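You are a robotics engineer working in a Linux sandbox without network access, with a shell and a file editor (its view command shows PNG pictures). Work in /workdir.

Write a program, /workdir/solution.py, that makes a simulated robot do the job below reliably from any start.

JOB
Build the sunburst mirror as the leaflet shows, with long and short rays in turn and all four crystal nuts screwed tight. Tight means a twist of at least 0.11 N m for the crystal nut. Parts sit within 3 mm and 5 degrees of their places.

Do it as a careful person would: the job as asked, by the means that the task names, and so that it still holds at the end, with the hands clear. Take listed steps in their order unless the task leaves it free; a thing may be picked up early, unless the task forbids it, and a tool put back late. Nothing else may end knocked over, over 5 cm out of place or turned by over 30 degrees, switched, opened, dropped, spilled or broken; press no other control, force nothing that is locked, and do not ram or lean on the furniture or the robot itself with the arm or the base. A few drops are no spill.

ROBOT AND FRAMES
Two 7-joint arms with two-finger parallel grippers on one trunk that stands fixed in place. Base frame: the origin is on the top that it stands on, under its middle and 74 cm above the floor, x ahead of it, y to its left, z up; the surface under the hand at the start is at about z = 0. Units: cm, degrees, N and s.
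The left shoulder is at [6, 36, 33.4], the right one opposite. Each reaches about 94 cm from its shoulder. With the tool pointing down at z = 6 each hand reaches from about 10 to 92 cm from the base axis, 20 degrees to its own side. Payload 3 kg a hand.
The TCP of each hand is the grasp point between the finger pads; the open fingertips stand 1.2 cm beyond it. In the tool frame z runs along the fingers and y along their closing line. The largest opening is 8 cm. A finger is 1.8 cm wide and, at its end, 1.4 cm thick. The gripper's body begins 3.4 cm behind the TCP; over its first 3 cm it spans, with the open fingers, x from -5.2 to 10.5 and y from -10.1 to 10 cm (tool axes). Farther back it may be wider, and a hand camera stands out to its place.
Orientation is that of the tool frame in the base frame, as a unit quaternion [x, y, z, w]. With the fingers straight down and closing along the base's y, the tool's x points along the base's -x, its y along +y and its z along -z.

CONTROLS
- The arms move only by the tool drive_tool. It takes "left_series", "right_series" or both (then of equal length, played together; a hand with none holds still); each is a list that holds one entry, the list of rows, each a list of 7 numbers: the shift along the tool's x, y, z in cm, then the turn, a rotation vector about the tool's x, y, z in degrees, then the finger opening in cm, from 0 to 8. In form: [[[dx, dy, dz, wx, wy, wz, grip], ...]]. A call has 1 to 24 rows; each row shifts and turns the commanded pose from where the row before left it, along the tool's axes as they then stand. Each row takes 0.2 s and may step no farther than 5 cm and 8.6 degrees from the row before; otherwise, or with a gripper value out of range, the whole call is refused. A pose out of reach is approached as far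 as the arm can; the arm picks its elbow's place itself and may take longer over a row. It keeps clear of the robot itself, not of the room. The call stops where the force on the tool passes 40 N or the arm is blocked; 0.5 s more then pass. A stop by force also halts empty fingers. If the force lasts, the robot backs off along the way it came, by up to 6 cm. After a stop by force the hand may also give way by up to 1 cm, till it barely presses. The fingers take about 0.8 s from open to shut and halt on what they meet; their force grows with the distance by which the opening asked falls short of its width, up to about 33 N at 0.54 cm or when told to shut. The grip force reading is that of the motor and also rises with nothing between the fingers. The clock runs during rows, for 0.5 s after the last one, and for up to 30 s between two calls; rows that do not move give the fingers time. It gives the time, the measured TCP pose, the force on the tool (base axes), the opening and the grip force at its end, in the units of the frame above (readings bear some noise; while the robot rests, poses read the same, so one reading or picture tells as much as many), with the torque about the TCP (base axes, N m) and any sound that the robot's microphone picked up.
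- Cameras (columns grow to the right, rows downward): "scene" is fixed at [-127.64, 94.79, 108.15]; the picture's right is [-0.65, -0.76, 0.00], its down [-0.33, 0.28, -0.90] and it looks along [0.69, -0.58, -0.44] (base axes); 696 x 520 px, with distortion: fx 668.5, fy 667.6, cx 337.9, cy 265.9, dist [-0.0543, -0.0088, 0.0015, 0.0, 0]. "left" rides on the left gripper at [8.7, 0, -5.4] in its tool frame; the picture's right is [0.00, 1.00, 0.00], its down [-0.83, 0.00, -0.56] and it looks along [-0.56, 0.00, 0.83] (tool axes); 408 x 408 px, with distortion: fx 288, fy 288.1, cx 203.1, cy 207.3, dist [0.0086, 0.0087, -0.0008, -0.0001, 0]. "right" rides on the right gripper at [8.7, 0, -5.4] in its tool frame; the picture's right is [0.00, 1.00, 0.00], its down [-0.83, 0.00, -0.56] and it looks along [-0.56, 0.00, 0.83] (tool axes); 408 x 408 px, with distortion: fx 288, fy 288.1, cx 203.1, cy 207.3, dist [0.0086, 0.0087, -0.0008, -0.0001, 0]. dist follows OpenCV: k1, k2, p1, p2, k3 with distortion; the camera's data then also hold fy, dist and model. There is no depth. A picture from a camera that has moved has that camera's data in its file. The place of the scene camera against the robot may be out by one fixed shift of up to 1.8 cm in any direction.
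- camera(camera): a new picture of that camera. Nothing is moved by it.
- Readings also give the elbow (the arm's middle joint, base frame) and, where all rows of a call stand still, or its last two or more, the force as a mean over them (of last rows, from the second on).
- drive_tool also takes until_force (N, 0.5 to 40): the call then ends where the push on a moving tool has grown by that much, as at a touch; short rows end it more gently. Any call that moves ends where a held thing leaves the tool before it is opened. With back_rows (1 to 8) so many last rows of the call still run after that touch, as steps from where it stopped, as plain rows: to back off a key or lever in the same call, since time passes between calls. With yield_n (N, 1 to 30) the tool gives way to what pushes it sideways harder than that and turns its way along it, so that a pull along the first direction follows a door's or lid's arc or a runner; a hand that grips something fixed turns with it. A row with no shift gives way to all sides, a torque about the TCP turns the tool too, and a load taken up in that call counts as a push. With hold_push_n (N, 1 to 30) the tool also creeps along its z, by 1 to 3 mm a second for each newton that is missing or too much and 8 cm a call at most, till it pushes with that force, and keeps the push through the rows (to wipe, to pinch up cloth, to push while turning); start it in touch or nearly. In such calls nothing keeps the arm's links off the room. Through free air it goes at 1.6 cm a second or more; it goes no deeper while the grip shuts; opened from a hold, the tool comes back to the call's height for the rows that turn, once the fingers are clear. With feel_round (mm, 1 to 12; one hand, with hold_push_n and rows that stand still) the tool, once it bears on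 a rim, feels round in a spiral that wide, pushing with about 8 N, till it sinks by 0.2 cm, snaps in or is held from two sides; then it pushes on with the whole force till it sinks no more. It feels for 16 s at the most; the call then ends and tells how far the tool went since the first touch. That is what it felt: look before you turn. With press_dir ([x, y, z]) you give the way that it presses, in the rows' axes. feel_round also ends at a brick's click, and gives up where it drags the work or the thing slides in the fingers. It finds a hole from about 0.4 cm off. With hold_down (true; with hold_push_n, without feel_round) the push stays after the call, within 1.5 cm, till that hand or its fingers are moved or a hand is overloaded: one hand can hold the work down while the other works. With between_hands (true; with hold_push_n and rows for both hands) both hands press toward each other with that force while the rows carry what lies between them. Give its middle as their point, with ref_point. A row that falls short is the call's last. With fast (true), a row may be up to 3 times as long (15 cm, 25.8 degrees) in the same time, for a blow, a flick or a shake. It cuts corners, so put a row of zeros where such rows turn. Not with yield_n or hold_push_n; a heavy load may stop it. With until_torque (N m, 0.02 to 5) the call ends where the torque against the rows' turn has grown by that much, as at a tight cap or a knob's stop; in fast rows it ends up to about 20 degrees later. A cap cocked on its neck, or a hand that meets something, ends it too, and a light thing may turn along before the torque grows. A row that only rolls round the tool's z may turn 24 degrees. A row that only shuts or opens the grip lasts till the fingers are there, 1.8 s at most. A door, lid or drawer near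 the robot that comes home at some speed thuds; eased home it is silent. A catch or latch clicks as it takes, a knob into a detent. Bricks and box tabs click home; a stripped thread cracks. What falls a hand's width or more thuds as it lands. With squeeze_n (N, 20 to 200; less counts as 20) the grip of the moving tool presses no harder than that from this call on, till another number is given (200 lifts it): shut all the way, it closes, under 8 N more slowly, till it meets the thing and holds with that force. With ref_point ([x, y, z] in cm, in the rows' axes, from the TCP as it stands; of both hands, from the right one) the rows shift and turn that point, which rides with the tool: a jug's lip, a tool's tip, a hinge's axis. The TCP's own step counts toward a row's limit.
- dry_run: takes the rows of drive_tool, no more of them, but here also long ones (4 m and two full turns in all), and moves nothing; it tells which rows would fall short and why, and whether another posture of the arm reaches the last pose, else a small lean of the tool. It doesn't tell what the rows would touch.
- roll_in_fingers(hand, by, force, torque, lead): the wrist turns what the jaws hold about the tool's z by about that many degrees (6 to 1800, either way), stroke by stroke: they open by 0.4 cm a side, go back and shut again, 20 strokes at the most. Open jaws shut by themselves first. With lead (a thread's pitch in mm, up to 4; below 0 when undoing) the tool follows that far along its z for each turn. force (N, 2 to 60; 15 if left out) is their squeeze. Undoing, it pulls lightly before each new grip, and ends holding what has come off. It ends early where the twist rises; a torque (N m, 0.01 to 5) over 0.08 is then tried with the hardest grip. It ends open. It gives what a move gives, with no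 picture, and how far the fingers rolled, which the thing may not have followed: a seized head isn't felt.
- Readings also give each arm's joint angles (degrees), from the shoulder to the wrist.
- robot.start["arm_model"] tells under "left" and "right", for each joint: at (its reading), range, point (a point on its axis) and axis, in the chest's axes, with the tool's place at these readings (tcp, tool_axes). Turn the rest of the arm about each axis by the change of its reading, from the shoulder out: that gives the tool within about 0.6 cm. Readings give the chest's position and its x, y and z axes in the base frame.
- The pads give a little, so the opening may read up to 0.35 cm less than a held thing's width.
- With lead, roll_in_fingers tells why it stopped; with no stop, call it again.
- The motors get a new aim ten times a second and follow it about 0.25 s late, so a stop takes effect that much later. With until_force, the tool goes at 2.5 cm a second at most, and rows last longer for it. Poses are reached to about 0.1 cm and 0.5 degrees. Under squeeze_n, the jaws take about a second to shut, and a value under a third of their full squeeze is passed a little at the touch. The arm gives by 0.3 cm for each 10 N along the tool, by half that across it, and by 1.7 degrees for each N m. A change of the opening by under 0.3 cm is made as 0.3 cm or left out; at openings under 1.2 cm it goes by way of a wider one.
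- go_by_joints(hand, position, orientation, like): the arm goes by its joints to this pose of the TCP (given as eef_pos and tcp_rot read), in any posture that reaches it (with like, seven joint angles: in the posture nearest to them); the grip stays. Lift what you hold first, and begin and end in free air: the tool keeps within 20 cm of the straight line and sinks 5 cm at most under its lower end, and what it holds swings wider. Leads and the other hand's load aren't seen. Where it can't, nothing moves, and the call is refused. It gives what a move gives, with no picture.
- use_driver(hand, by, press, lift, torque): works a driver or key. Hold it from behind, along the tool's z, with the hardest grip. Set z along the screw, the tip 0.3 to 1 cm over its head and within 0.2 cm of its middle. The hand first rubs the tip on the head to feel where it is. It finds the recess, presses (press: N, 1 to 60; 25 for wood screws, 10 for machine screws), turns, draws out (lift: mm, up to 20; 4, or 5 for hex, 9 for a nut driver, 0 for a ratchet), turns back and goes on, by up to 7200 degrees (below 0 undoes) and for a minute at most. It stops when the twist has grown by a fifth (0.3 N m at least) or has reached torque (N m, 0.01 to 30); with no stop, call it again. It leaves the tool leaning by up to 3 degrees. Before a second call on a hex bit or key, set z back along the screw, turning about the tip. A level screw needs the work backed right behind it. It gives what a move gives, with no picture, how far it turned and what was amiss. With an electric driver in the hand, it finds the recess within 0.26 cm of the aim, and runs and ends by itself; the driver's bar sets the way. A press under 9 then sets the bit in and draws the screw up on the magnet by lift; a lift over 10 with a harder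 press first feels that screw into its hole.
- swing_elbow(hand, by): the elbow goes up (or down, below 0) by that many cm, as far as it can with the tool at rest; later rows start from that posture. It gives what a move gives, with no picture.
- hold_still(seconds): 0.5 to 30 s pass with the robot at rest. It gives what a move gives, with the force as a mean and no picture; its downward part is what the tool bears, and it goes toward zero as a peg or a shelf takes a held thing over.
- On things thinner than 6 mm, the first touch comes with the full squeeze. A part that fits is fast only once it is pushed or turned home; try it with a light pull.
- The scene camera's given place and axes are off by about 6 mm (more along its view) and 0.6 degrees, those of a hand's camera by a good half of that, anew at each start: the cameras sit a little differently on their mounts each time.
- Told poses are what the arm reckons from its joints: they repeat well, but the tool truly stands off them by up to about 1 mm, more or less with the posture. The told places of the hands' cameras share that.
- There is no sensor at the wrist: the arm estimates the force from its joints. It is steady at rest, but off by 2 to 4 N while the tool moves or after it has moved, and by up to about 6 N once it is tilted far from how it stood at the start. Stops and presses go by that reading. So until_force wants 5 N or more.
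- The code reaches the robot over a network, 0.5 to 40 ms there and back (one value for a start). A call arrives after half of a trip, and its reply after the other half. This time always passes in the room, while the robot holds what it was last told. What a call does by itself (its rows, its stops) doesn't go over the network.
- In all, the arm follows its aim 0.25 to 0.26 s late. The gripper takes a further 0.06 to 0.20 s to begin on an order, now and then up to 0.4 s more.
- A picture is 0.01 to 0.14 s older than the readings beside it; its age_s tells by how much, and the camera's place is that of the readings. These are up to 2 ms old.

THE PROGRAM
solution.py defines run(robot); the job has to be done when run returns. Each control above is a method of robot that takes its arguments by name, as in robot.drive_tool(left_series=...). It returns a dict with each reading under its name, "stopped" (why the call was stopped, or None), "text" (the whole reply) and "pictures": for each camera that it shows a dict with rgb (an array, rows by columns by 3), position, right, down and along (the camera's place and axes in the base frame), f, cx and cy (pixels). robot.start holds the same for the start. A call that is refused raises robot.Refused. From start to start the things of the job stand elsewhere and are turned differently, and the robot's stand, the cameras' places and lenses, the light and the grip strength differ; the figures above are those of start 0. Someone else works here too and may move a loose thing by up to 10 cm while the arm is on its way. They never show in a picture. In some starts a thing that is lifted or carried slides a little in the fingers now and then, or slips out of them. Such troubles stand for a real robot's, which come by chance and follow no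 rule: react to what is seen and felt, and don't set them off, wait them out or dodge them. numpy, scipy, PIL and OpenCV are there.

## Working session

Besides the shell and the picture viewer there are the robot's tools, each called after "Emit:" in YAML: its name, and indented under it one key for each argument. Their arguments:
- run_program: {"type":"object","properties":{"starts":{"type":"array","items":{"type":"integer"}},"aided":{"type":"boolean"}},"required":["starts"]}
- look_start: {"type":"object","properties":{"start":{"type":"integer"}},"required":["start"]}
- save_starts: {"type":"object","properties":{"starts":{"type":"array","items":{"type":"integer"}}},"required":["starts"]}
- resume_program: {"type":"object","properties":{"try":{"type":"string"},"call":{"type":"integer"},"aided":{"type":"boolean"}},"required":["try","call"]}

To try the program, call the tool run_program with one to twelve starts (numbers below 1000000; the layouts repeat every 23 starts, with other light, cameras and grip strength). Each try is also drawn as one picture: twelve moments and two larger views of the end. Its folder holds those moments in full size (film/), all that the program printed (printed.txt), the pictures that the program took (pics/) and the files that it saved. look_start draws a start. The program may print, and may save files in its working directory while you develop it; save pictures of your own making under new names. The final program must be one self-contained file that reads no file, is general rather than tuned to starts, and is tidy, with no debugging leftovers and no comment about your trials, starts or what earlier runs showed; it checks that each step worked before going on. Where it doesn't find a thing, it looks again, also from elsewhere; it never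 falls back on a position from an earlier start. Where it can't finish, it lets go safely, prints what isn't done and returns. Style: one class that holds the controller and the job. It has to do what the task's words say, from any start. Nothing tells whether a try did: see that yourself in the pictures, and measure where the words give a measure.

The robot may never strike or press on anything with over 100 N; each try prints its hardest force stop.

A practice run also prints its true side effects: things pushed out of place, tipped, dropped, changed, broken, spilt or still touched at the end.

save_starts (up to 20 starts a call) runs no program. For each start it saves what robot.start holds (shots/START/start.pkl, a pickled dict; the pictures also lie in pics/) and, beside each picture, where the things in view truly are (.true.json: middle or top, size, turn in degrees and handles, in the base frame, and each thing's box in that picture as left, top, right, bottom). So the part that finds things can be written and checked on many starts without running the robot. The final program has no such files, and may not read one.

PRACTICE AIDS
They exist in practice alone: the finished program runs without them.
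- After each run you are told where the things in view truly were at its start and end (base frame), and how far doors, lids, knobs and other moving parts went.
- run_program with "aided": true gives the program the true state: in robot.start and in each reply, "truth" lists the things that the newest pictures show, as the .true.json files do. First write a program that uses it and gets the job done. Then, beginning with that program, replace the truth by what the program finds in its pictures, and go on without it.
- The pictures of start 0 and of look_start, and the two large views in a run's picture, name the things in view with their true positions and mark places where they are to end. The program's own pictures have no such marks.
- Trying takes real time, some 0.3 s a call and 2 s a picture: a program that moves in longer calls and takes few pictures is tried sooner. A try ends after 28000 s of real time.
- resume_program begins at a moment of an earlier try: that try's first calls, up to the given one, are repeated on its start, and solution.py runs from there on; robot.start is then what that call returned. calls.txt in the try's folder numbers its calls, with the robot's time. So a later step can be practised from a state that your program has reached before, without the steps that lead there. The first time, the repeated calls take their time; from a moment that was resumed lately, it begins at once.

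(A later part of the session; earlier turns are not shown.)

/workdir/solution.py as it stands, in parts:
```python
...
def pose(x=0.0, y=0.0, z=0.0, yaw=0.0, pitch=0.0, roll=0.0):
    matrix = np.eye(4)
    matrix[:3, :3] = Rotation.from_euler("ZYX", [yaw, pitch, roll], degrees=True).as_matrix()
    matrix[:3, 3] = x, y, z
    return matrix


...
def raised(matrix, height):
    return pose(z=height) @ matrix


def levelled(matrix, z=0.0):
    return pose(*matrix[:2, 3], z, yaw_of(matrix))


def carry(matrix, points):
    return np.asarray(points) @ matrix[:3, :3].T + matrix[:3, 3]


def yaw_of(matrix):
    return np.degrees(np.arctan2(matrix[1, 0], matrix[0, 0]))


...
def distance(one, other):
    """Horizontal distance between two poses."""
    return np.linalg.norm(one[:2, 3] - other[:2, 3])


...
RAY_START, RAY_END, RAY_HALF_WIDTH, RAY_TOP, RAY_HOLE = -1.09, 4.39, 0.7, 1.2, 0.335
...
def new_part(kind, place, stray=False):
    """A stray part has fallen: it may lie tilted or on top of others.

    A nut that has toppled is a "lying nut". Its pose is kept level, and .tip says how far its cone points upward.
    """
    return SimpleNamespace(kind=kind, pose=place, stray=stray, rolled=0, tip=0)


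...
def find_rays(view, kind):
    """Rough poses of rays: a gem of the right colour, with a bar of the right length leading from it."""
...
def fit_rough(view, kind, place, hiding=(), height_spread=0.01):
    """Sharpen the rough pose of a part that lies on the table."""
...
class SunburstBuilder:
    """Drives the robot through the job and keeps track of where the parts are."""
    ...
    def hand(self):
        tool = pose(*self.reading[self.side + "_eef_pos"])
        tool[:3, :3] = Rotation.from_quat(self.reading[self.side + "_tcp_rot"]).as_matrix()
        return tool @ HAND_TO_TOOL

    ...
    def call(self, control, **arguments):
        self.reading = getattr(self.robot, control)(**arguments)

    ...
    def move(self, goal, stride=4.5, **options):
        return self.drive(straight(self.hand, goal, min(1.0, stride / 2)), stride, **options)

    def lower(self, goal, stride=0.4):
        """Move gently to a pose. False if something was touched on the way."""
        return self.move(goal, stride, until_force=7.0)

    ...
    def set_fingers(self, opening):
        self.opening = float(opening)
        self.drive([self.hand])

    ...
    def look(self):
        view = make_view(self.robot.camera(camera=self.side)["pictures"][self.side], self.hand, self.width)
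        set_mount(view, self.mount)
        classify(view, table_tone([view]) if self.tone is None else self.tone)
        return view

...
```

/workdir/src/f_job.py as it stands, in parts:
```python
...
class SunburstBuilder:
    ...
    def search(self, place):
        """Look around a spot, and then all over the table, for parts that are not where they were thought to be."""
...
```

View /workdir/v/a.png

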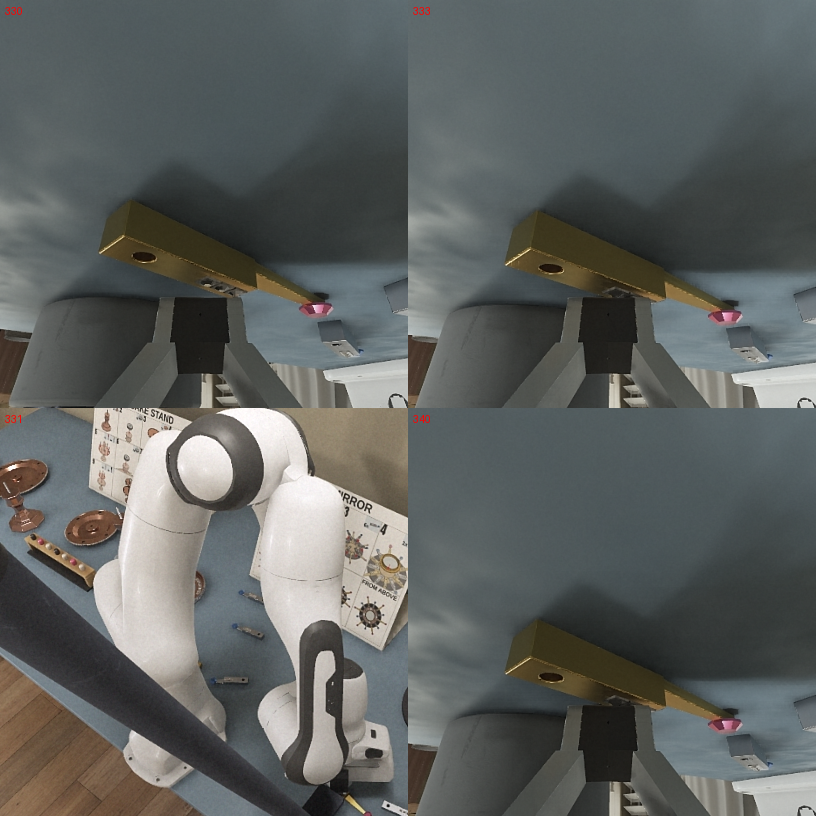

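```bash
cd /workdir && cat > /tmp/x1.py <<'E'

import collections
def run(robot):
    j = SunburstBuilder(robot); j.opening = 0.0; j.side = "left"
    ray = new_part("long ray", pose(11.53, 3.68, 0, -99.6)); home = ray.pose
    rng = np.random.default_rng(SEED); R = collections.defaultdict(list); log = open("x.log", "w")
    j.move(raised(j.hand, 2))
    for n in range(COUNT):
        var = VARS[n % len(VARS)]; ev = []
        def note(tag):
            s = j.reading["stopped"] or ""
            if "limit at" in s: ev.append(tag + s.split("limit at ")[1].split(" ")[0])
            elif s and tag != "L": ev.append(tag + "u")
        pitch = rng.choice([10, 20]); j.opening = 0.6 if var == "E" else 0.0
        def at(): return pose(*carry(ray.pose, (x, 0, RAY_TOP - 0.4)), yaw, pitch) @ pose(-0.9, 0, 1.2)
        x, yaw = rng.uniform(1.6, 2.6), -146.5 + rng.uniform(-2, 6)
        touch = at()
        back = carry(home, [2.3, 0, 0]) + [0.8, 0.4, 0] - carry(ray.pose, [2.3, 0, 0]); shift = pose(*back / np.linalg.norm(back) * 1.6)
        j.move(raised(touch, 1.3), 2.0); j.lower(raised(touch, 0.75)); note("A")
        if var == "A":
            pressed = not j.lower(touch, 0.1); note("L"); start = raised(j.hand, -0.1 * pressed); j.move(start); note("P")
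        elif var in "BE":
            pressed = not j.lower(touch, 0.04); note("L"); start = raised(j.hand, -0.1 * pressed); j.move(start, 0.025); note("P")
        elif var == "D":
            start = raised(touch, 0.25); j.move(start, 0.03); note("P")
        elif var == "F":
            pressed = not j.lower(touch, 0.04); note("L"); j.call("hold_still", seconds=0.5)
            start = raised(j.hand, -0.1 * pressed); j.move(start, 0.025); note("P")
        z, f0 = j.hand[2, 3] - touch[2, 3], j.reading["left_force"][2]
        j.move(shift @ start, 0.4, until_force=15.0); note("D"); f1 = j.reading["left_force"][2]
        j.move(raised(j.hand, 4))
        before = ray.pose; v = j.look()
        fit = max((fit_rough(v, "long ray", s) for s in [shift @ before, before] + [s for s in find_rays(v, "long ray") if distance(s, before) < 3]), key=lambda f: f.quality)
        if fit.quality < 0.6: print("lost"); break
        ray.pose = levelled(fit.pose); got = (carry(ray.pose, [2.3, 0, 0]) - carry(before, [2.3, 0, 0])) @ shift[:3, 3] / 1.6
        print(n, var, pitch, "x %.1f z %.2f f %.0f %.0f got %.1f yaw %.0f" % (x, z, f0, f1, got, yaw_of(ray.pose)), ev, file=log, flush=True)
        R[var].append((ev, got, f1))
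    for var, L in R.items(): print(var, len(L), "moved", sum(l[1] > 1 for l in L), "f %.1f" % np.mean([l[2] for l in L]), [",".join(l[0]) for l in L if l[0]])
E
(cat /tmp/solution_049.py; echo 'SEED,COUNT,VARS=1,200,"ABDEF"'; cat /tmp/x1.py) > solution.py
```

```text
(no output)
```

Emit:
resume_program:
  try: "050_start251"
  call: 290

```text
start 251: the program ran to its end; ended at 510 s after 98 calls; force stops 2, the hardest at 44 N; side effects: none; picture: runs/055_start251/film.png
truly, at the start (base frame, cm): backing disc middle [26.4, 18.1, 1.7], turned -80.0 degrees; short silver ray middle [18.2, 36.3, 0.6], turned 123.0 degrees; long gold ray middle [27.5, 41.8, 0.6], turned 90.0 degrees; short silver ray middle [31.7, 42.4, 0.6], turned 98.0 degrees; long gold ray middle [36.1, 43.6, 0.6], turned 97.0 degrees; short silver ray middle [40.9, 48.5, 0.6], turned 96.0 degrees; long gold ray middle [10.9, -1.0, 0.6], turned -100.0 degrees; short silver ray middle [23.7, -2.4, 0.6], turned -94.0 degrees; long gold ray middle [17.4, -3.3, 0.6], turned -70.0 degrees; short silver ray middle [32.3, -6.1, 0.6], turned -76.0 degrees; long gold ray middle [27.7, -5.5, 0.6], turned -90.0 degrees; short silver ray middle [46.0, 0.2, 0.6], turned -66.0 degrees; gold-rimmed mirror middle [40.7, -17.9, 0.8], turned -93.0 degrees; copper bezel middle [32.2, 66.6, 0.8], turned -104.0 degrees; crystal nut middle [10.9, -16.2, 1.6], turned -60.0 degrees; crystal nut middle [11.1, -24.2, 1.6], turned -120.0 degrees
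truly, at the end (base frame, cm): backing disc middle [40.1, -7.6, 1.7], turned -77.0 degrees; long gold ray middle [30.3, -9.9, 1.2], turned -167.0 degrees; long gold ray middle [49.9, -5.4, 1.2], turned 13.0 degrees; long gold ray middle [12.6, -0.3, 0.6], turned -98.0 degrees; short silver ray middle [14.3, -11.5, 0.6], turned -80.0 degrees; long gold ray middle [47.0, -14.9, 1.2], turned -47.0 degrees; short silver ray middle [28.7, -26.1, 0.6], turned -45.0 degrees; long gold ray middle [37.2, -17.3, 1.2], turned -107.0 degrees; short silver ray middle [5.9, -14.3, 0.6], turned -115.0 degrees; gold-rimmed mirror middle [64.7, 1.5, 0.8], turned -71.0 degrees; copper bezel middle [32.2, 66.6, 0.8], turned -104.0 degrees; crystal nut middle [10.9, -16.2, 1.6], turned -60.0 degrees; crystal nut middle [11.1, -24.2, 1.6], turned -120.0 degrees; crystal nut middle [21.4, -13.4, 1.6], turned -59.0 degrees; crystal nut middle [19.7, -22.6, 1.6], turned -69.0 degrees
lost
A 3 moved 2 f 4.8 ['P44']
B 3 moved 3 f 6.7 []
D 3 moved 2 f 5.9 ['Du', 'P40']
E 2 moved 2 f 4.2 []
F 2 moved 1 f 5.1 ['Du']
```

```bash
cd /workdir && cp /tmp/solution_049.py solution.py; head -30 runs/$(ls runs | tail -1)/x.log
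```

```text
0 A 10 x 2.6 z 0.40 f 3 5 got 1.7 yaw -100 []
1 B 20 x 2.5 z 0.42 f 7 8 got 1.4 yaw -99 []
2 D 20 x 2.4 z 0.43 f 4 2 got 0.1 yaw -99 ['Du']
3 E 10 x 2.1 z 0.41 f 6 5 got 1.6 yaw -99 []
4 F 20 x 2.1 z 0.42 f 4 8 got 1.2 yaw -99 []
5 A 20 x 2.4 z 0.42 f 24 6 got 1.1 yaw -98 []
6 B 10 x 1.7 z 0.41 f 5 6 got 1.5 yaw -98 []
7 D 10 x 1.8 z 0.43 f 5 9 got 1.6 yaw -98 []
8 E 10 x 1.9 z 0.43 f 5 3 got 1.4 yaw -98 []
9 F 20 x 2.6 z 0.41 f 6 3 got -0.1 yaw -98 ['Du']
10 A 10 x 2.1 z 0.42 f 0 3 got 0.6 yaw -98 ['P44']
11 B 20 x 1.8 z 0.41 f 4 7 got 1.6 yaw -98 []
12 D 10 x 1.7 z 0.40 f 2 7 got 1.1 yaw -98 ['P40']
```

```bash
cd /workdir && python - <<'E'
s=open('/tmp/x1.py').read()
s=s.replace('''if fit.quality < 0.6: print("lost"); break
''','''if fit.quality < 0.6:
            j.move(j.hand @ pose(-2, 0, 3)); j.set_fingers(8); v = j.look(); j.set_fingers(0)
            fit = max((fit_rough(v, "long ray", s) for s in [shift @ before, before] + [s for s in find_rays(v, "long ray") if distance(s, before) < 3]), key=lambda f: f.quality)
            if fit.quality < 0.6: print("lost"); break
''')
open('/tmp/x1.py','w').write(s)
E
(cat /tmp/solution_049.py; echo 'SEED,COUNT,VARS=2,240,"ABEF"'; cat /tmp/x1.py) > solution.py
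```

```text
(no output)
```

Emit:
resume_program:
  try: "050_start251"
  call: 290

```text
start 251: the program ran to its end; ended at 2667 s after 1773 calls; force stops 106, the hardest at 73 N; side effects: none; picture: runs/056_start251/film.png
truly, at the start (base frame, cm): backing disc middle [26.4, 18.1, 1.7], turned -80.0 degrees; short silver ray middle [18.2, 36.3, 0.6], turned 123.0 degrees; long gold ray middle [27.5, 41.8, 0.6], turned 90.0 degrees; short silver ray middle [31.7, 42.4, 0.6], turned 98.0 degrees; long gold ray middle [36.1, 43.6, 0.6], turned 97.0 degrees; short silver ray middle [40.9, 48.5, 0.6], turned 96.0 degrees; long gold ray middle [10.9, -1.0, 0.6], turned -100.0 degrees; short silver ray middle [23.7, -2.4, 0.6], turned -94.0 degrees; long gold ray middle [17.4, -3.3, 0.6], turned -70.0 degrees; short silver ray middle [32.3, -6.1, 0.6], turned -76.0 degrees; long gold ray middle [27.7, -5.5, 0.6], turned -90.0 degrees; short silver ray middle [46.0, 0.2, 0.6], turned -66.0 degrees; gold-rimmed mirror middle [40.7, -17.9, 0.8], turned -93.0 degrees; copper bezel middle [32.2, 66.6, 0.8], turned -104.0 degrees; crystal nut middle [10.9, -16.2, 1.6], turned -60.0 degrees; crystal nut middle [11.1, -24.2, 1.6], turned -120.0 degrees
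truly, at the end (base frame, cm): backing disc middle [40.1, -7.6, 1.7], turned -77.0 degrees; short silver ray middle [18.2, 36.3, 0.6], turned 123.0 degrees; long gold ray middle [30.3, -9.9, 1.2], turned -167.0 degrees; short silver ray middle [31.7, 42.4, 0.6], turned 98.0 degrees; long gold ray middle [49.9, -5.4, 1.2], turned 13.0 degrees; short silver ray middle [40.9, 48.5, 0.6], turned 96.0 degrees; long gold ray middle [11.8, -0.8, 0.6], turned -87.0 degrees; short silver ray middle [14.5, -12.0, 0.6], turned -80.0 degrees; long gold ray middle [47.0, -14.9, 1.2], turned -47.0 degrees; short silver ray middle [28.7, -26.1, 0.6], turned -45.0 degrees; long gold ray middle [37.2, -17.3, 1.2], turned -107.0 degrees; short silver ray middle [5.9, -14.3, 0.6], turned -115.0 degrees; gold-rimmed mirror middle [64.7, 1.5, 0.8], turned -71.0 degrees; copper bezel middle [32.2, 66.6, 0.8], turned -104.0 degrees; crystal nut middle [10.9, -16.2, 1.6], turned -60.0 degrees; crystal nut middle [11.1, -24.2, 1.6], turned -120.0 degrees
A 60 moved 46 f 5.3 ['L40,Du', 'L45,P40', 'D40', 'P51,D53', 'Du', 'P40', 'P59', 'P40', 'L40', 'L44', 'P44,D44', 'L44,P40', 'D50', 'P52', 'L40', 'L41,P40,D40', 'L73,P58', 'P44', 'P40', 'L46,P40,Du']
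B 60 moved 44 f 5.8 ['P40', 'Du', 'L40', 'L40', 'L40', 'L40,P40', 'P40', 'L40', 'Du', 'L40,Du', 'L40,Du', 'P50', 'L40,P45', 'L40', 'Du', 'L40', 'P54', 'L40,P54', 'D50', 'Du', 'L40', 'Du', 'P50,Du', 'L45,D50', 'P40,D40', 'L44', 'P42,Du']
E 60 moved 48 f 5.9 ['L40', 'P49', 'Du', 'L40', 'L41', 'P49', 'Du', 'P45', 'P53', 'L40,P49', 'P49', 'L44', 'L45,P50', 'L47,P40,D40', 'L40', 'P44', 'P40,D44', 'P45', 'P57,D43', 'L54']
F 60 moved 50 f 6.0 ['L40', 'L40', 'Du', 'L45', 'L44', 'L40', 'L48,P40', 'L40', 'L40', 'P42,D49', 'Du', 'L40,P41', 'L40', 'L40', 'L40', 'D47', 'L40', 'L57', 'P52', 'L52', 'P40,D40', 'L40', 'Du']
```

```bash
cd /workdir && cp /tmp/solution_049.py solution.py; tail -12 runs/$(ls runs | tail -1)/x.log
```

```text
228 A 20 x 1.7 z 0.42 f 2 6 got 1.4 yaw -88 []
229 B 20 x 2.4 z 0.40 f 4 5 got 1.5 yaw -88 []
230 E 10 x 2.5 z 0.42 f 5 7 got 1.6 yaw -87 []
231 F 20 x 2.4 z 0.40 f 3 6 got 1.6 yaw -88 []
232 A 10 x 2.4 z 0.42 f 4 7 got 1.5 yaw -87 []
233 B 20 x 1.7 z 0.42 f 2 6 got 0.9 yaw -87 []
234 E 20 x 1.7 z 0.42 f 3 7 got 1.4 yaw -88 []
235 F 20 x 1.8 z 0.42 f 6 7 got 1.2 yaw -88 []
236 A 20 x 2.3 z 0.43 f 4 5 got 1.5 yaw -88 []
237 B 20 x 1.9 z 0.43 f 4 8 got 1.3 yaw -88 []
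238 E 20 x 1.9 z 0.41 f 5 6 got 1.4 yaw -88 []
239 F 20 x 1.8 z 0.42 f 5 7 got 1.2 yaw -87 []
```

```bash
cd /workdir && python - <<'E'
import re,collections,numpy as np
R=[]
for l in open('runs/056_start251/x.log'):
    t=l.split();R.append((int(t[2]),float(t[4]),float(t[13]),bool(re.search(r"[LP]\d\d",l)),max([0]+[int(x) for x in re.findall(r"[LPD](\d\d)",l)])))
R=np.array(R)
for p in(10,20):
    print(p,[(x,int(R[(R[:,0]==p)&(abs(R[:,1]-x)<.01),3].sum()),int(((R[:,0]==p)&(abs(R[:,1]-x)<.01)).sum())) for x in np.arange(16,27)/10], R[R[:,0]==p,4].max())
for y in range(-102,-84,3):
    m=(R[:,2]>=y)&(R[:,2]<y+3);print(y,m.sum(),R[m,3].sum())
E
```

```text
10 [(np.float64(1.6), 2, 4), (np.float64(1.7), 4, 15), (np.float64(1.8), 8, 17), (np.float64(1.9), 3, 8), (np.float64(2.0), 2, 9), (np.float64(2.1), 3, 11), (np.float64(2.2), 4, 12), (np.float64(2.3), 3, 10), (np.float64(2.4), 3, 14), (np.float64(2.5), 2, 11), (np.float64(2.6), 3, 6)] 73.0
20 [(np.float64(1.6), 3, 6), (np.float64(1.7), 2, 10), (np.float64(1.8), 7, 14), (np.float64(1.9), 4, 15), (np.float64(2.0), 2, 10), (np.float64(2.1), 4, 19), (np.float64(2.2), 3, 12), (np.float64(2.3), 3, 12), (np.float64(2.4), 3, 11), (np.float64(2.5), 6, 10), (np.float64(2.6), 1, 4)] 57.0
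-102 62 14.0
-99 72 16.0
-96 41 15.0
-93 26 12.0
-90 31 16.0
-87 8 2.0
```

```bash
cd /workdir && md5sum solution.py /tmp/solution_049.py && wc -l solution.py && python -m py_compile solution.py && echo ok
```

```text
1384b76e8e66e83aae59d8bbca48fc10  solution.py
1384b76e8e66e83aae59d8bbca48fc10  /tmp/solution_049.py
2293 solution.py
ok
```

Emit:
run_program:
  starts: [260,261,262,263,264,265,266,267,268,269,270,271]

```text
start 260: the program ran to its end; ended at 1792 s after 819 calls; force stops 0; side effects: none; picture: runs/057_start260/film.png
truly, at the start (base frame, cm): backing disc middle [30.7, -29.1, 1.7], turned -108.0 degrees; long gold ray middle [7.9, -15.4, 0.6], turned 74.0 degrees; short silver ray middle [16.4, -9.5, 0.6], turned 67.0 degrees; long gold ray middle [28.3, -8.4, 0.6], turned 93.0 degrees; short silver ray middle [33.9, -10.2, 0.6], turned 95.0 degrees; long gold ray middle [37.8, -7.6, 0.6], turned 90.0 degrees; short silver ray middle [41.3, -9.5, 0.6], turned 88.0 degrees; long gold ray middle [16.5, -59.9, 0.6], turned -82.0 degrees; short silver ray middle [21.8, -56.7, 0.6], turned -85.0 degrees; long gold ray middle [27.7, -55.9, 0.6], turned -94.0 degrees; short silver ray middle [31.5, -53.5, 0.6], turned -92.0 degrees; long gold ray middle [37.3, -56.9, 0.6], turned -82.0 degrees; short silver ray middle [46.4, -58.6, 0.6], turned -93.0 degrees; gold-rimmed mirror middle [43.1, -74.4, 0.8], turned -116.0 degrees; copper bezel middle [35.8, 9.4, 0.8], turned -114.0 degrees; crystal nut middle [7.4, -60.4, 1.6], turned -108.0 degrees
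truly, at the end (base frame, cm): backing disc middle [35.0, 1.5, 1.7], turned -113.0 degrees; long gold ray middle [27.0, -4.4, 1.2], turned -143.0 degrees; short silver ray middle [29.9, 8.4, 1.2], turned 127.0 degrees; long gold ray middle [43.1, 7.6, 1.2], turned 37.0 degrees; short silver ray middle [38.4, 9.4, 1.2], turned 67.0 degrees; long gold ray middle [33.9, 11.5, 1.2], turned 97.0 degrees; short silver ray middle [43.6, 2.6, 1.2], turned 6.0 degrees; long gold ray middle [25.8, 5.6, 1.2], turned 156.0 degrees; short silver ray middle [31.7, -6.3, 1.2], turned -113.0 degrees; long gold ray middle [36.2, -8.5, 1.2], turned -83.0 degrees; short silver ray middle [26.6, 0.6, 1.2], turned -173.0 degrees; long gold ray middle [44.3, -2.4, 1.2], turned -24.0 degrees; short silver ray middle [40.1, -5.3, 1.2], turned -53.0 degrees; gold-rimmed mirror middle [35.1, 1.5, 2.6], turned -25.0 degrees; copper bezel middle [35.0, 1.6, 2.9], turned 157.0 degrees; crystal nut middle [34.2, -4.1, 4.1], turned -109.0 degrees

start 261: the program ran to its end; ended at 1868 s after 863 calls; force stops 0; side effects: none; picture: runs/057_start261/film.png
truly, at the start (base frame, cm): backing disc middle [30.5, -28.9, 1.7], turned -108.0 degrees; long gold ray middle [6.3, -14.9, 0.6], turned 85.0 degrees; short silver ray middle [15.3, -8.5, 0.6], turned 100.0 degrees; long gold ray middle [26.4, -6.0, 0.6], turned 92.0 degrees; short silver ray middle [32.1, -7.5, 0.6], turned 86.0 degrees; long gold ray middle [36.2, -6.1, 0.6], turned 92.0 degrees; short silver ray middle [43.7, -7.5, 0.6], turned 68.0 degrees; long gold ray middle [15.3, -57.6, 0.6], turned -120.0 degrees; short silver ray middle [23.1, -58.9, 0.6], turned -76.0 degrees; long gold ray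 middle [28.2, -57.9, 0.6], turned -81.0 degrees; short silver ray middle [32.2, -56.9, 0.6], turned -90.0 degrees; long gold ray middle [35.3, -57.8, 0.6], turned -89.0 degrees; short silver ray middle [42.9, -47.6, 0.6], turned -119.0 degrees; gold-rimmed mirror middle [41.4, -74.7, 0.8], turned -119.0 degrees; copper bezel middle [32.4, 11.5, 0.8], turned -73.0 degrees; crystal nut middle [9.9, -66.4, 1.6], turned -113.0 degrees
truly, at the end (base frame, cm): backing disc middle [26.1, 0.5, 1.7], turned -95.0 degrees; long gold ray middle [17.0, -3.7, 1.2], turned -156.0 degrees; short silver ray middle [22.6, 8.4, 1.2], turned 114.0 degrees; long gold ray middle [35.3, 4.6, 1.2], turned 25.0 degrees; short silver ray middle [31.1, 7.5, 1.2], turned 55.0 degrees; long gold ray middle [27.0, 10.6, 1.2], turned 86.0 degrees; short silver ray middle [21.2, -6.5, 1.2], turned -126.0 degrees; long gold ray middle [18.0, 6.4, 1.2], turned 144.0 degrees; short silver ray middle [29.7, -7.2, 1.2], turned -66.0 degrees; long gold ray middle [34.3, -5.3, 1.2], turned -35.0 degrees; short silver ray middle [17.6, 1.4, 1.2], turned 174.0 degrees; long gold ray middle [25.2, -9.5, 1.2], turned -95.0 degrees; short silver ray middle [34.6, -0.2, 1.2], turned -5.0 degrees; gold-rimmed mirror middle [26.2, 0.6, 2.6], turned -8.0 degrees; copper bezel middle [26.1, 0.5, 2.9], turned 175.0 degrees; crystal nut middle [27.1, -5.1, 4.1], turned -155.0 degrees

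start 262: the program ran to its end; ended at 1852 s after 874 calls; force stops 0; side effects: none; picture: runs/057_start262/film.png
truly, at the start (base frame, cm): backing disc middle [25.0, -33.0, 1.7], turned -74.0 degrees; short silver ray middle [23.2, -8.2, 0.6], turned 89.0 degrees; long gold ray middle [26.6, -11.9, 0.6], turned 88.0 degrees; short silver ray middle [30.3, -13.5, 0.6], turned 93.0 degrees; long gold ray middle [36.1, -4.2, 0.6], turned 97.0 degrees; short silver ray middle [41.0, -12.8, 0.6], turned 85.0 degrees; long gold ray middle [12.6, -56.5, 0.6], turned -53.0 degrees; short silver ray middle [21.2, -55.9, 0.6], turned -85.0 degrees; long gold ray middle [27.3, -60.9, 0.6], turned -90.0 degrees; short silver ray middle [30.9, -52.0, 0.6], turned -92.0 degrees; long gold ray middle [36.6, -53.9, 0.6], turned -100.0 degrees; short silver ray middle [41.8, -55.4, 0.6], turned -94.0 degrees; gold-rimmed mirror middle [38.2, -74.1, 0.8], turned -89.0 degrees; crystal nut middle [16.1, -71.7, 1.6], turned -111.0 degrees; crystal nut middle [8.1, -73.4, 1.6], turned -121.0 degrees; crystal nut middle [33.5, -64.2, 1.6], turned -111.0 degrees
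truly, at the end (base frame, cm): backing disc middle [26.7, 3.7, 1.7], turned -15.0 degrees; long gold ray middle [36.4, 6.2, 1.2], turned 14.0 degrees; short silver ray middle [24.5, 11.9, 1.2], turned 104.0 degrees; long gold ray middle [19.7, 10.9, 1.2], turned 134.0 degrees; short silver ray middle [32.7, 9.6, 1.2], turned 44.0 degrees; long gold ray middle [29.3, 13.4, 1.2], turned 75.0 degrees; short silver ray middle [20.6, -2.3, 1.2], turned -136.0 degrees; long gold ray middle [24.0, -6.0, 1.2], turned -105.0 degrees; short silver ray middle [18.4, 6.0, 1.2], turned 164.0 degrees; long gold ray middle [16.9, 1.1, 1.2], turned -166.0 degrees; short silver ray middle [28.8, -4.6, 1.2], turned -75.0 degrees; long gold ray middle [33.7, -3.5, 1.2], turned -46.0 degrees; short silver ray middle [34.9, 1.4, 1.2], turned -16.0 degrees; gold-rimmed mirror middle [26.7, 3.7, 2.6], turned 18.0 degrees; copper bezel middle [26.7, 3.7, 2.9], turned 74.0 degrees; crystal nut middle [21.0, 3.7, 4.1], turned 42.0 degrees

start 263: the program ran to its end; ended at 1755 s after 809 calls; force stops 0; side effects: none; picture: runs/057_start263/film.png
truly, at the start (base frame, cm): backing disc middle [29.6, -43.0, 1.7], turned -68.0 degrees; long gold ray middle [18.6, -14.6, 0.6], turned 93.0 degrees; short silver ray middle [13.0, -19.8, 0.6], turned 63.0 degrees; long gold ray middle [28.1, -17.6, 0.6], turned 99.0 degrees; short silver ray middle [32.8, -17.5, 0.6], turned 87.0 degrees; long gold ray middle [37.4, -20.7, 0.6], turned 90.0 degrees; short silver ray middle [42.6, -23.7, 0.6], turned 81.0 degrees; long gold ray middle [8.8, -60.0, 0.6], turned -60.0 degrees; short silver ray middle [26.6, -63.2, 0.6], turned -112.0 degrees; long gold ray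 middle [16.3, -69.8, 0.6], turned -80.0 degrees; short silver ray middle [31.7, -65.8, 0.6], turned -94.0 degrees; long gold ray middle [36.6, -64.1, 0.6], turned -97.0 degrees; short silver ray middle [42.3, -66.5, 0.6], turned -76.0 degrees; gold-rimmed mirror middle [40.0, -85.7, 0.8], turned -95.0 degrees; copper bezel middle [35.5, 1.4, 0.8], turned -113.0 degrees; crystal nut middle [10.8, -70.4, 1.6], turned -75.0 degrees
truly, at the end (base frame, cm): backing disc middle [38.8, -9.5, 1.7], turned -29.0 degrees; long gold ray middle [28.8, -9.8, 1.2], turned -178.0 degrees; short silver ray middle [31.3, -5.5, 1.2], turned 152.0 degrees; long gold ray middle [33.6, -1.0, 1.2], turned 121.0 degrees; short silver ray middle [38.6, -1.0, 1.2], turned 91.0 degrees; long gold ray middle [43.6, -0.7, 1.2], turned 61.0 degrees; short silver ray middle [46.1, -5.1, 1.2], turned 32.0 degrees; long gold ray middle [34.0, -18.3, 1.2], turned -119.0 degrees; short silver ray middle [39.0, -18.1, 1.2], turned -88.0 degrees; long gold ray middle [48.9, -9.3, 1.2], turned 2.0 degrees; short silver ray middle [46.3, -13.7, 1.2], turned -28.0 degrees; long gold ray middle [44.1, -18.1, 1.2], turned -59.0 degrees; short silver ray middle [31.5, -14.0, 1.2], turned -149.0 degrees; gold-rimmed mirror middle [38.9, -9.5, 2.6], turned -7.0 degrees; copper bezel middle [38.9, -9.5, 2.9], turned -119.0 degrees; crystal nut middle [37.5, -15.1, 4.1], turned 115.0 degrees

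start 264: the program ran to its end; ended at 1922 s after 873 calls; force stops 0; side effects: none; picture: runs/057_start264/film.png
truly, at the start (base frame, cm): backing disc middle [27.7, -45.3, 1.7], turned -112.0 degrees; short silver ray middle [21.8, -17.9, 0.6], turned 89.0 degrees; long gold ray middle [28.6, -21.4, 0.6], turned 92.0 degrees; short silver ray middle [32.7, -19.1, 0.6], turned 95.0 degrees; long gold ray middle [36.9, -21.3, 0.6], turned 85.0 degrees; short silver ray middle [41.2, -21.1, 0.6], turned 88.0 degrees; long gold ray middle [9.0, -64.6, 0.6], turned -70.0 degrees; short silver ray middle [16.8, -65.5, 0.6], turned -75.0 degrees; long gold ray middle [26.8, -68.1, 0.6], turned -87.0 degrees; short silver ray middle [36.0, -66.0, 0.6], turned -105.0 degrees; long gold ray middle [44.9, -69.3, 0.6], turned -96.0 degrees; short silver ray middle [40.4, -65.7, 0.6], turned -87.0 degrees; gold-rimmed mirror middle [48.2, -83.6, 0.8], turned -103.0 degrees; copper bezel middle [28.6, 0.0, 0.8], turned -51.0 degrees; crystal nut middle [29.6, -80.3, 1.6], turned -58.0 degrees; crystal nut middle [6.9, -79.9, 1.6], turned -62.0 degrees
truly, at the end (base frame, cm): backing disc middle [26.9, -1.1, 1.7], turned -104.0 degrees; long gold ray middle [24.4, -10.8, 1.2], turned -105.0 degrees; short silver ray middle [33.0, 5.0, 1.2], turned 46.0 degrees; long gold ray middle [36.7, 1.6, 1.2], turned 15.0 degrees; short silver ray middle [24.7, 7.2, 1.2], turned 105.0 degrees; long gold ray middle [29.4, 8.7, 1.2], turned 75.0 degrees; short silver ray middle [20.9, -7.2, 1.2], turned -134.0 degrees; long gold ray middle [17.3, -3.7, 1.2], turned -164.0 degrees; short silver ray middle [18.6, 1.0, 1.2], turned 167.0 degrees;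 long gold ray middle [34.1, -8.1, 1.2], turned -44.0 degrees; short silver ray middle [29.3, -9.3, 1.2], turned -74.0 degrees; long gold ray middle [19.8, 6.0, 1.2], turned 135.0 degrees; short silver ray middle [35.2, -3.2, 1.2], turned -14.0 degrees; gold-rimmed mirror middle [27.0, -1.1, 2.6], turned 0.0 degrees; copper bezel middle [26.8, -1.1, 2.9], turned -105.0 degrees; crystal nut middle [21.2, -1.1, 4.1], turned 135.0 degrees

start 265: the program ran to its end; ended at 1831 s after 844 calls; force stops 0; side effects: none; picture: runs/057_start265/film.png
truly, at the start (base frame, cm): backing disc middle [30.9, -42.7, 1.7], turned -77.0 degrees; long gold ray middle [15.1, -22.8, 0.6], turned 72.0 degrees; short silver ray middle [22.2, -19.1, 0.6], turned 93.0 degrees; long gold ray middle [27.7, -21.2, 0.6], turned 98.0 degrees; short silver ray middle [32.0, -16.2, 0.6], turned 96.0 degrees; long gold ray middle [35.6, -17.5, 0.6], turned 90.0 degrees; short silver ray middle [41.4, -21.6, 0.6], turned 77.0 degrees; long gold ray middle [10.0, -62.7, 0.6], turned -62.0 degrees; short silver ray middle [21.3, -63.3, 0.6], turned -88.0 degrees; long gold ray middle [17.2, -69.7, 0.6], turned -85.0 degrees; short silver ray middle [30.1, -68.3, 0.6], turned -95.0 degrees; long gold ray middle [36.0, -62.8, 0.6], turned -90.0 degrees; short silver ray middle [40.7, -69.8, 0.6], turned -96.0 degrees; gold-rimmed mirror middle [43.7, -83.2, 0.8], turned -91.0 degrees; copper bezel middle [24.9, 2.3, 0.8], turned -109.0 degrees; crystal nut middle [8.3, -80.2, 1.6], turned -61.0 degrees
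truly, at the end (base frame, cm): backing disc middle [43.4, -3.7, 1.7], turned -30.0 degrees; long gold ray middle [38.3, -12.3, 1.2], turned -120.0 degrees; short silver ray middle [36.0, -7.9, 1.2], turned -150.0 degrees; long gold ray middle [48.5, 5.0, 1.2], turned 60.0 degrees; short silver ray middle [50.8, 0.6, 1.2], turned 30.0 degrees; long gold ray middle [53.4, -3.7, 1.2], turned 0.0 degrees; short silver ray middle [50.7, -8.0, 1.2], turned -31.0 degrees; long gold ray middle [33.4, -3.6, 1.2], turned 179.0 degrees; short silver ray middle [36.0, 0.7, 1.2], turned 150.0 degrees; long gold ray middle [38.5, 5.1, 1.2], turned 119.0 degrees; short silver ray middle [43.5, 4.9, 1.2], turned 89.0 degrees; long gold ray middle [48.4, -12.4, 1.2], turned -60.0 degrees; short silver ray middle [43.3, -12.2, 1.2], turned -90.0 degrees; gold-rimmed mirror middle [43.4, -3.7, 2.6], turned -9.0 degrees; copper bezel middle [43.3, -3.8, 2.9], turned -121.0 degrees; crystal nut middle [48.9, -5.2, 4.1], turned -80.0 degrees

start 266: the program ran to its end; ended at 1817 s after 832 calls; force stops 0; side effects: none; picture: runs/057_start266/film.png
truly, at the start (base frame, cm): backing disc middle [30.9, -32.1, 1.7], turned -102.0 degrees; long gold ray middle [18.1, -6.8, 0.6], turned 71.0 degrees; long gold ray middle [26.8, -7.2, 0.6], turned 94.0 degrees; long gold ray middle [47.4, -11.8, 0.6], turned 98.0 degrees; long gold ray middle [9.9, -56.2, 0.6], turned -69.0 degrees; short silver ray middle [22.7, -57.5, 0.6], turned -90.0 degrees; long gold ray middle [17.2, -54.3, 0.6], turned -108.0 degrees; short silver ray middle [32.5, -54.1, 0.6], turned -94.0 degrees; long gold ray middle [36.7, -57.6, 0.6], turned -92.0 degrees; short silver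 ray middle [41.9, -51.0, 0.6], turned -97.0 degrees; gold-rimmed mirror middle [35.3, -72.6, 0.8], turned -74.0 degrees; copper bezel middle [37.9, 11.9, 0.8], turned -125.0 degrees; crystal nut middle [27.1, -60.7, 1.6], turned -79.0 degrees; crystal nut middle [21.3, -73.5, 1.6], turned -104.0 degrees; crystal nut middle [16.6, -72.4, 1.6], turned -101.0 degrees; crystal nut middle [15.4, -65.1, 1.6], turned -80.0 degrees
truly, at the end (base frame, cm): backing disc middle [38.6, -4.1, 1.7], turned -124.0 degrees; long gold ray middle [39.3, 6.0, 1.2], turned 86.0 degrees; short silver ray middle [30.1, -3.5, 1.2], turned 176.0 degrees; long gold ray middle [47.7, 0.4, 1.2], turned 26.0 degrees; short silver ray middle [47.2, -4.6, 1.2], turned -4.0 degrees; long gold ray middle [47.0, -9.6, 1.2], turned -33.0 degrees; short silver ray middle [43.4, 3.1, 1.2], turned 56.0 degrees; long gold ray middle [30.3, 1.6, 1.2], turned 146.0 degrees; short silver ray middle [34.9, 3.6, 1.2], turned 116.0 degrees; long gold ray middle [29.7, -8.5, 1.2], turned -154.0 degrees; short silver ray middle [42.4, -11.7, 1.2], turned -64.0 degrees; long gold ray middle [38.0, -14.1, 1.2], turned -93.0 degrees; short silver ray middle [33.9, -11.2, 1.2], turned -123.0 degrees; gold-rimmed mirror middle [38.7, -4.0, 2.6], turned 10.0 degrees; copper bezel middle [38.7, -4.0, 2.9], turned -124.0 degrees; crystal nut middle [40.5, 1.4, 4.1], turned -27.0 degrees

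start 267: the program ran to its end; ended at 1909 s after 845 calls; force stops 0; side effects: none; picture: runs/057_start267/film.png
truly, at the start (base frame, cm): backing disc middle [28.0, -36.4, 1.7], turned -123.0 degrees; long gold ray middle [8.9, -10.6, 0.6], turned 88.0 degrees; long gold ray middle [15.5, -8.6, 0.6], turned 120.0 degrees; short silver ray middle [33.6, -7.1, 0.6], turned 81.0 degrees; long gold ray middle [49.3, -13.2, 0.6], turned 116.0 degrees; short silver ray middle [38.6, -11.5, 0.6], turned 89.0 degrees; long gold ray middle [15.1, -61.2, 0.6], turned -71.0 degrees; short silver ray middle [21.8, -58.4, 0.6], turned -76.0 degrees; long gold ray middle [27.7, -58.0, 0.6], turned -89.0 degrees; short silver ray middle [32.7, -57.4, 0.6], turned -88.0 degrees; long gold ray middle [36.8, -60.7, 0.6], turned -95.0 degrees; short silver ray middle [42.8, -61.5, 0.6], turned -103.0 degrees; gold-rimmed mirror middle [37.7, -77.8, 0.8], turned -120.0 degrees; copper bezel middle [28.3, 13.7, 0.8], turned -60.0 degrees; crystal nut middle [13.2, -71.9, 1.6], turned -106.0 degrees; crystal nut middle [20.3, -72.0, 1.6], turned -108.0 degrees
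truly, at the end (base frame, cm): backing disc middle [50.6, -1.3, 1.7], turned -137.0 degrees; long gold ray middle [47.7, -10.9, 1.2], turned -107.0 degrees; short silver ray middle [56.9, 4.6, 1.2], turned 42.0 degrees; short silver ray middle [58.8, -3.7, 1.2], turned -17.0 degrees; long gold ray middle [60.4, 1.0, 1.2], turned 13.0 degrees; short silver ray middle [48.6, 7.1, 1.2], turned 103.0 degrees; long gold ray middle [40.8, -3.5, 1.2], turned -167.0 degrees; short silver ray middle [42.4, 1.2, 1.2], turned 163.0 degrees; long gold ray middle [43.8, 6.1, 1.2], turned 133.0 degrees; short silver ray middle [52.5, -9.6, 1.2], turned -77.0 degrees; long gold ray middle [57.4, -8.6, 1.2], turned -46.0 degrees; short silver ray middle [44.4, -7.1, 1.2], turned -137.0 degrees; gold-rimmed mirror middle [50.6, -1.3, 2.6], turned -51.0 degrees; copper bezel middle [50.6, -1.2, 2.9], turned -137.0 degrees; crystal nut middle [47.6, -6.1, 4.1], turned 70.0 degrees; crystal nut middle [53.6, 3.6, 4.1], turned -81.0 degrees

start 268: the program ran to its end; ended at 1919 s after 883 calls; force stops 0; side effects: none; picture: runs/057_start268/film.png
truly, at the start (base frame, cm): backing disc middle [25.6, -33.6, 1.7], turned -109.0 degrees; long gold ray middle [9.2, -10.8, 0.6], turned 84.0 degrees; short silver ray middle [31.6, -12.8, 0.6], turned 89.0 degrees; long gold ray middle [36.2, -8.4, 0.6], turned 90.0 degrees; short silver ray middle [40.1, -4.3, 0.6], turned 95.0 degrees; long gold ray middle [6.6, -52.1, 0.6], turned -69.0 degrees; short silver ray middle [16.5, -59.8, 0.6], turned -83.0 degrees; long gold ray middle [28.0, -56.4, 0.6], turned -101.0 degrees; short silver ray middle [33.7, -53.3, 0.6], turned -92.0 degrees; long gold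 ray middle [37.4, -58.8, 0.6], turned -87.0 degrees; short silver ray middle [41.5, -44.8, 0.6], turned -93.0 degrees; gold-rimmed mirror middle [40.9, -74.6, 0.8], turned -95.0 degrees; crystal nut middle [6.1, -67.1, 1.6], turned -56.0 degrees; crystal nut middle [23.8, -66.0, 1.6], turned -81.0 degrees; crystal nut middle [24.9, -70.5, 1.6], turned -108.0 degrees; crystal nut middle [31.3, -73.2, 1.6], turned -104.0 degrees
truly, at the end (base frame, cm): backing disc middle [22.7, 10.4, 1.7], turned -102.0 degrees; long gold ray middle [13.2, 7.3, 1.2], turned -162.0 degrees; short silver ray middle [28.4, 16.8, 1.2], turned 48.0 degrees; long gold ray middle [32.3, 13.6, 1.2], turned 18.0 degrees; short silver ray middle [31.1, 8.7, 1.2], turned -11.0 degrees; long gold ray middle [24.8, 20.3, 1.2], turned 78.0 degrees; short silver ray middle [20.1, 18.6, 1.2], turned 107.0 degrees; long gold ray middle [20.7, 0.6, 1.2], turned -102.0 degrees; short silver ray middle [14.4, 12.2, 1.2], turned 168.0 degrees; long gold ray middle [15.3, 17.2, 1.2], turned 138.0 degrees; short silver ray middle [25.4, 2.3, 1.2], turned -72.0 degrees; long gold ray middle [30.2, 3.8, 1.2], turned -41.0 degrees; short silver ray middle [17.0, 4.1, 1.2], turned -131.0 degrees; gold-rimmed mirror middle [22.8, 10.5, 2.6], turned 14.0 degrees; copper bezel middle [22.8, 10.4, 2.9], turned 167.0 degrees; crystal nut middle [23.0, 4.8, 4.1], turned -90.0 degrees

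start 269: the program ran to its end; ended at 1794 s after 880 calls; force stops 0; side effects: none; picture: runs/057_start269/film.png
truly, at the start (base frame, cm): backing disc middle [31.3, 19.6, 1.7], turned -78.0 degrees; long gold ray middle [12.3, 47.5, 0.6], turned 117.0 degrees; short silver ray middle [20.2, 48.7, 0.6], turned 112.0 degrees; long gold ray middle [28.0, 47.3, 0.6], turned 83.0 degrees; short silver ray middle [35.0, 38.5, 0.6], turned 94.0 degrees; long gold ray middle [36.5, 50.7, 0.6], turned 94.0 degrees; short silver ray middle [41.7, 50.9, 0.6], turned 102.0 degrees; long gold ray middle [18.6, -0.2, 0.6], turned -85.0 degrees; short silver ray middle [23.8, -2.4, 0.6], turned -89.0 degrees; long gold ray middle [27.4, -3.7, 0.6], turned -86.0 degrees; short silver ray middle [31.4, -6.0, 0.6], turned -86.0 degrees; long gold ray middle [37.5, -6.6, 0.6], turned -92.0 degrees; short silver ray middle [43.9, -5.8, 0.6], turned -88.0 degrees; gold-rimmed mirror middle [39.8, -20.9, 0.8], turned -94.0 degrees; copper bezel middle [20.9, 66.0, 0.8], turned -71.0 degrees; crystal nut middle [15.7, -9.8, 1.6], turned -89.0 degrees
truly, at the end (base frame, cm): backing disc middle [27.6, 0.3, 1.7], turned -114.0 degrees; long gold ray middle [21.7, 8.4, 1.2], turned 127.0 degrees; short silver ray middle [26.7, 8.8, 1.2], turned 96.0 degrees; long gold ray middle [17.6, -0.7, 1.2], turned -174.0 degrees; short silver ray middle [19.8, 3.8, 1.2], turned 156.0 degrees; long gold ray middle [31.7, 9.5, 1.2], turned 66.0 degrees; short silver ray middle [20.7, -4.7, 1.2], turned -144.0 degrees; long gold ray middle [23.5, -8.8, 1.2], turned -114.0 degrees; short silver ray middle [34.5, 5.4, 1.2], turned 36.0 degrees; long gold ray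 middle [37.6, 1.4, 1.2], turned 6.0 degrees; short silver ray middle [28.6, -8.2, 1.2], turned -84.0 degrees; long gold ray middle [33.6, -7.8, 1.2], turned -53.0 degrees; short silver ray middle [35.5, -3.1, 1.2], turned -24.0 degrees; gold-rimmed mirror middle [27.7, 0.3, 2.6], turned -118.0 degrees; copper bezel middle [27.7, 0.3, 2.9], turned 156.0 degrees; crystal nut middle [33.3, -0.5, 4.1], turned -114.0 degrees

start 270: the program ran to its end; ended at 1968 s after 998 calls; force stops 0; side effects: none; picture: runs/057_start270/film.png
truly, at the start (base frame, cm): backing disc middle [27.8, 19.0, 1.7], turned -85.0 degrees; long gold ray middle [17.7, 38.7, 0.6], turned 98.0 degrees; short silver ray middle [22.4, 42.0, 0.6], turned 85.0 degrees; long gold ray middle [27.5, 43.5, 0.6], turned 89.0 degrees; long gold ray middle [37.2, 45.6, 0.6], turned 88.0 degrees; short silver ray middle [42.8, 38.2, 0.6], turned 86.0 degrees; long gold ray middle [12.3, 3.5, 0.6], turned -100.0 degrees; short silver ray middle [19.8, -1.8, 0.6], turned -98.0 degrees; long gold ray middle [27.1, -3.8, 0.6], turned -83.0 degrees; short silver ray middle [32.8, -7.6, 0.6], turned -91.0 degrees; long gold ray middle [37.8, -5.8, 0.6], turned -89.0 degrees; short silver ray middle [42.7, -5.3, 0.6], turned -97.0 degrees; copper bezel middle [27.1, 63.2, 0.8], turned -119.0 degrees; crystal nut middle [15.4, -20.0, 1.6], turned -92.0 degrees; crystal nut middle [10.6, -20.1, 1.6], turned -67.0 degrees; crystal nut middle [14.4, -9.9, 1.6], turned -112.0 degrees
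truly, at the end (base frame, cm): backing disc middle [27.5, 0.6, 1.7], turned -107.0 degrees; long gold ray middle [25.3, 10.4, 1.2], turned 103.0 degrees; short silver ray middle [21.7, 6.9, 1.2], turned 133.0 degrees; long gold ray middle [17.9, 3.6, 1.2], turned 163.0 degrees; short silver ray middle [19.2, -1.2, 1.2], turned -168.0 degrees; long gold ray middle [34.9, 7.5, 1.2], turned 43.0 degrees; short silver ray middle [30.0, 8.8, 1.2], turned 73.0 degrees; long gold ray middle [20.1, -6.2, 1.2], turned -137.0 degrees; short silver ray middle [35.8, 2.5, 1.2], turned 12.0 degrees; long gold ray middle [37.1, -2.3, 1.2], turned -17.0 degrees; short silver ray middle [33.3, -5.7, 1.2], turned -47.0 degrees; long gold ray middle [29.7, -9.2, 1.2], turned -77.0 degrees; short silver ray middle [25.0, -7.6, 1.2], turned -107.0 degrees; gold-rimmed mirror middle [27.5, 0.6, 2.6], turned -80.0 degrees; copper bezel middle [27.4, 0.7, 2.9], turned 162.0 degrees; crystal nut middle [27.7, 6.3, 4.1], turned 160.0 degrees

start 271: the program ran to its end; ended at 1855 s after 857 calls; force stops 0; side effects: none; picture: runs/057_start271/film.png
truly, at the start (base frame, cm): backing disc middle [30.7, -34.2, 1.7], turned -63.0 degrees; long gold ray middle [16.1, -10.0, 0.6], turned 70.0 degrees; short silver ray middle [10.5, -16.5, 0.6], turned 93.0 degrees; long gold ray middle [27.7, -7.4, 0.6], turned 85.0 degrees; short silver ray middle [33.4, -12.4, 0.6], turned 89.0 degrees; long gold ray middle [37.2, -9.2, 0.6], turned 87.0 degrees; short silver ray middle [42.0, -10.6, 0.6], turned 77.0 degrees; long gold ray middle [14.8, -60.8, 0.6], turned -124.0 degrees; short silver ray middle [22.2, -56.7, 0.6], turned -89.0 degrees; long gold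 ray middle [28.7, -62.0, 0.6], turned -90.0 degrees; short silver ray middle [32.2, -56.9, 0.6], turned -90.0 degrees; long gold ray middle [36.5, -56.1, 0.6], turned -102.0 degrees; short silver ray middle [44.8, -57.6, 0.6], turned -62.0 degrees; gold-rimmed mirror middle [42.1, -75.2, 0.8], turned -88.0 degrees; copper bezel middle [40.9, 8.9, 0.8], turned -75.0 degrees; crystal nut middle [21.7, -64.4, 1.6], turned -111.0 degrees
truly, at the end (base frame, cm): backing disc middle [33.7, 6.6, 1.7], turned -16.0 degrees; long gold ray middle [26.8, 13.8, 1.2], turned 134.0 degrees; short silver ray middle [27.5, 0.7, 1.2], turned -136.0 degrees; long gold ray middle [36.5, 16.2, 1.2], turned 74.0 degrees; short silver ray middle [31.7, 14.9, 1.2], turned 103.0 degrees; long gold ray middle [43.5, 8.9, 1.2], turned 14.0 degrees; short silver ray middle [39.9, 12.5, 1.2], turned 44.0 degrees; long gold ray middle [30.9, -3.1, 1.2], turned -106.0 degrees; short silver ray middle [25.5, 8.8, 1.2], turned 166.0 degrees; long gold ray middle [23.9, 4.2, 1.2], turned -167.0 degrees; short silver ray middle [35.7, -1.7, 1.2], turned -77.0 degrees; long gold ray middle [40.7, -0.6, 1.2], turned -46.0 degrees; short silver ray middle [41.9, 4.2, 1.2], turned -16.0 degrees; gold-rimmed mirror middle [33.8, 6.6, 2.6], turned 12.0 degrees; copper bezel middle [33.8, 6.6, 2.9], turned -17.0 degrees; crystal nut middle [28.0, 6.7, 4.1], turned 67.0 degrees
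```

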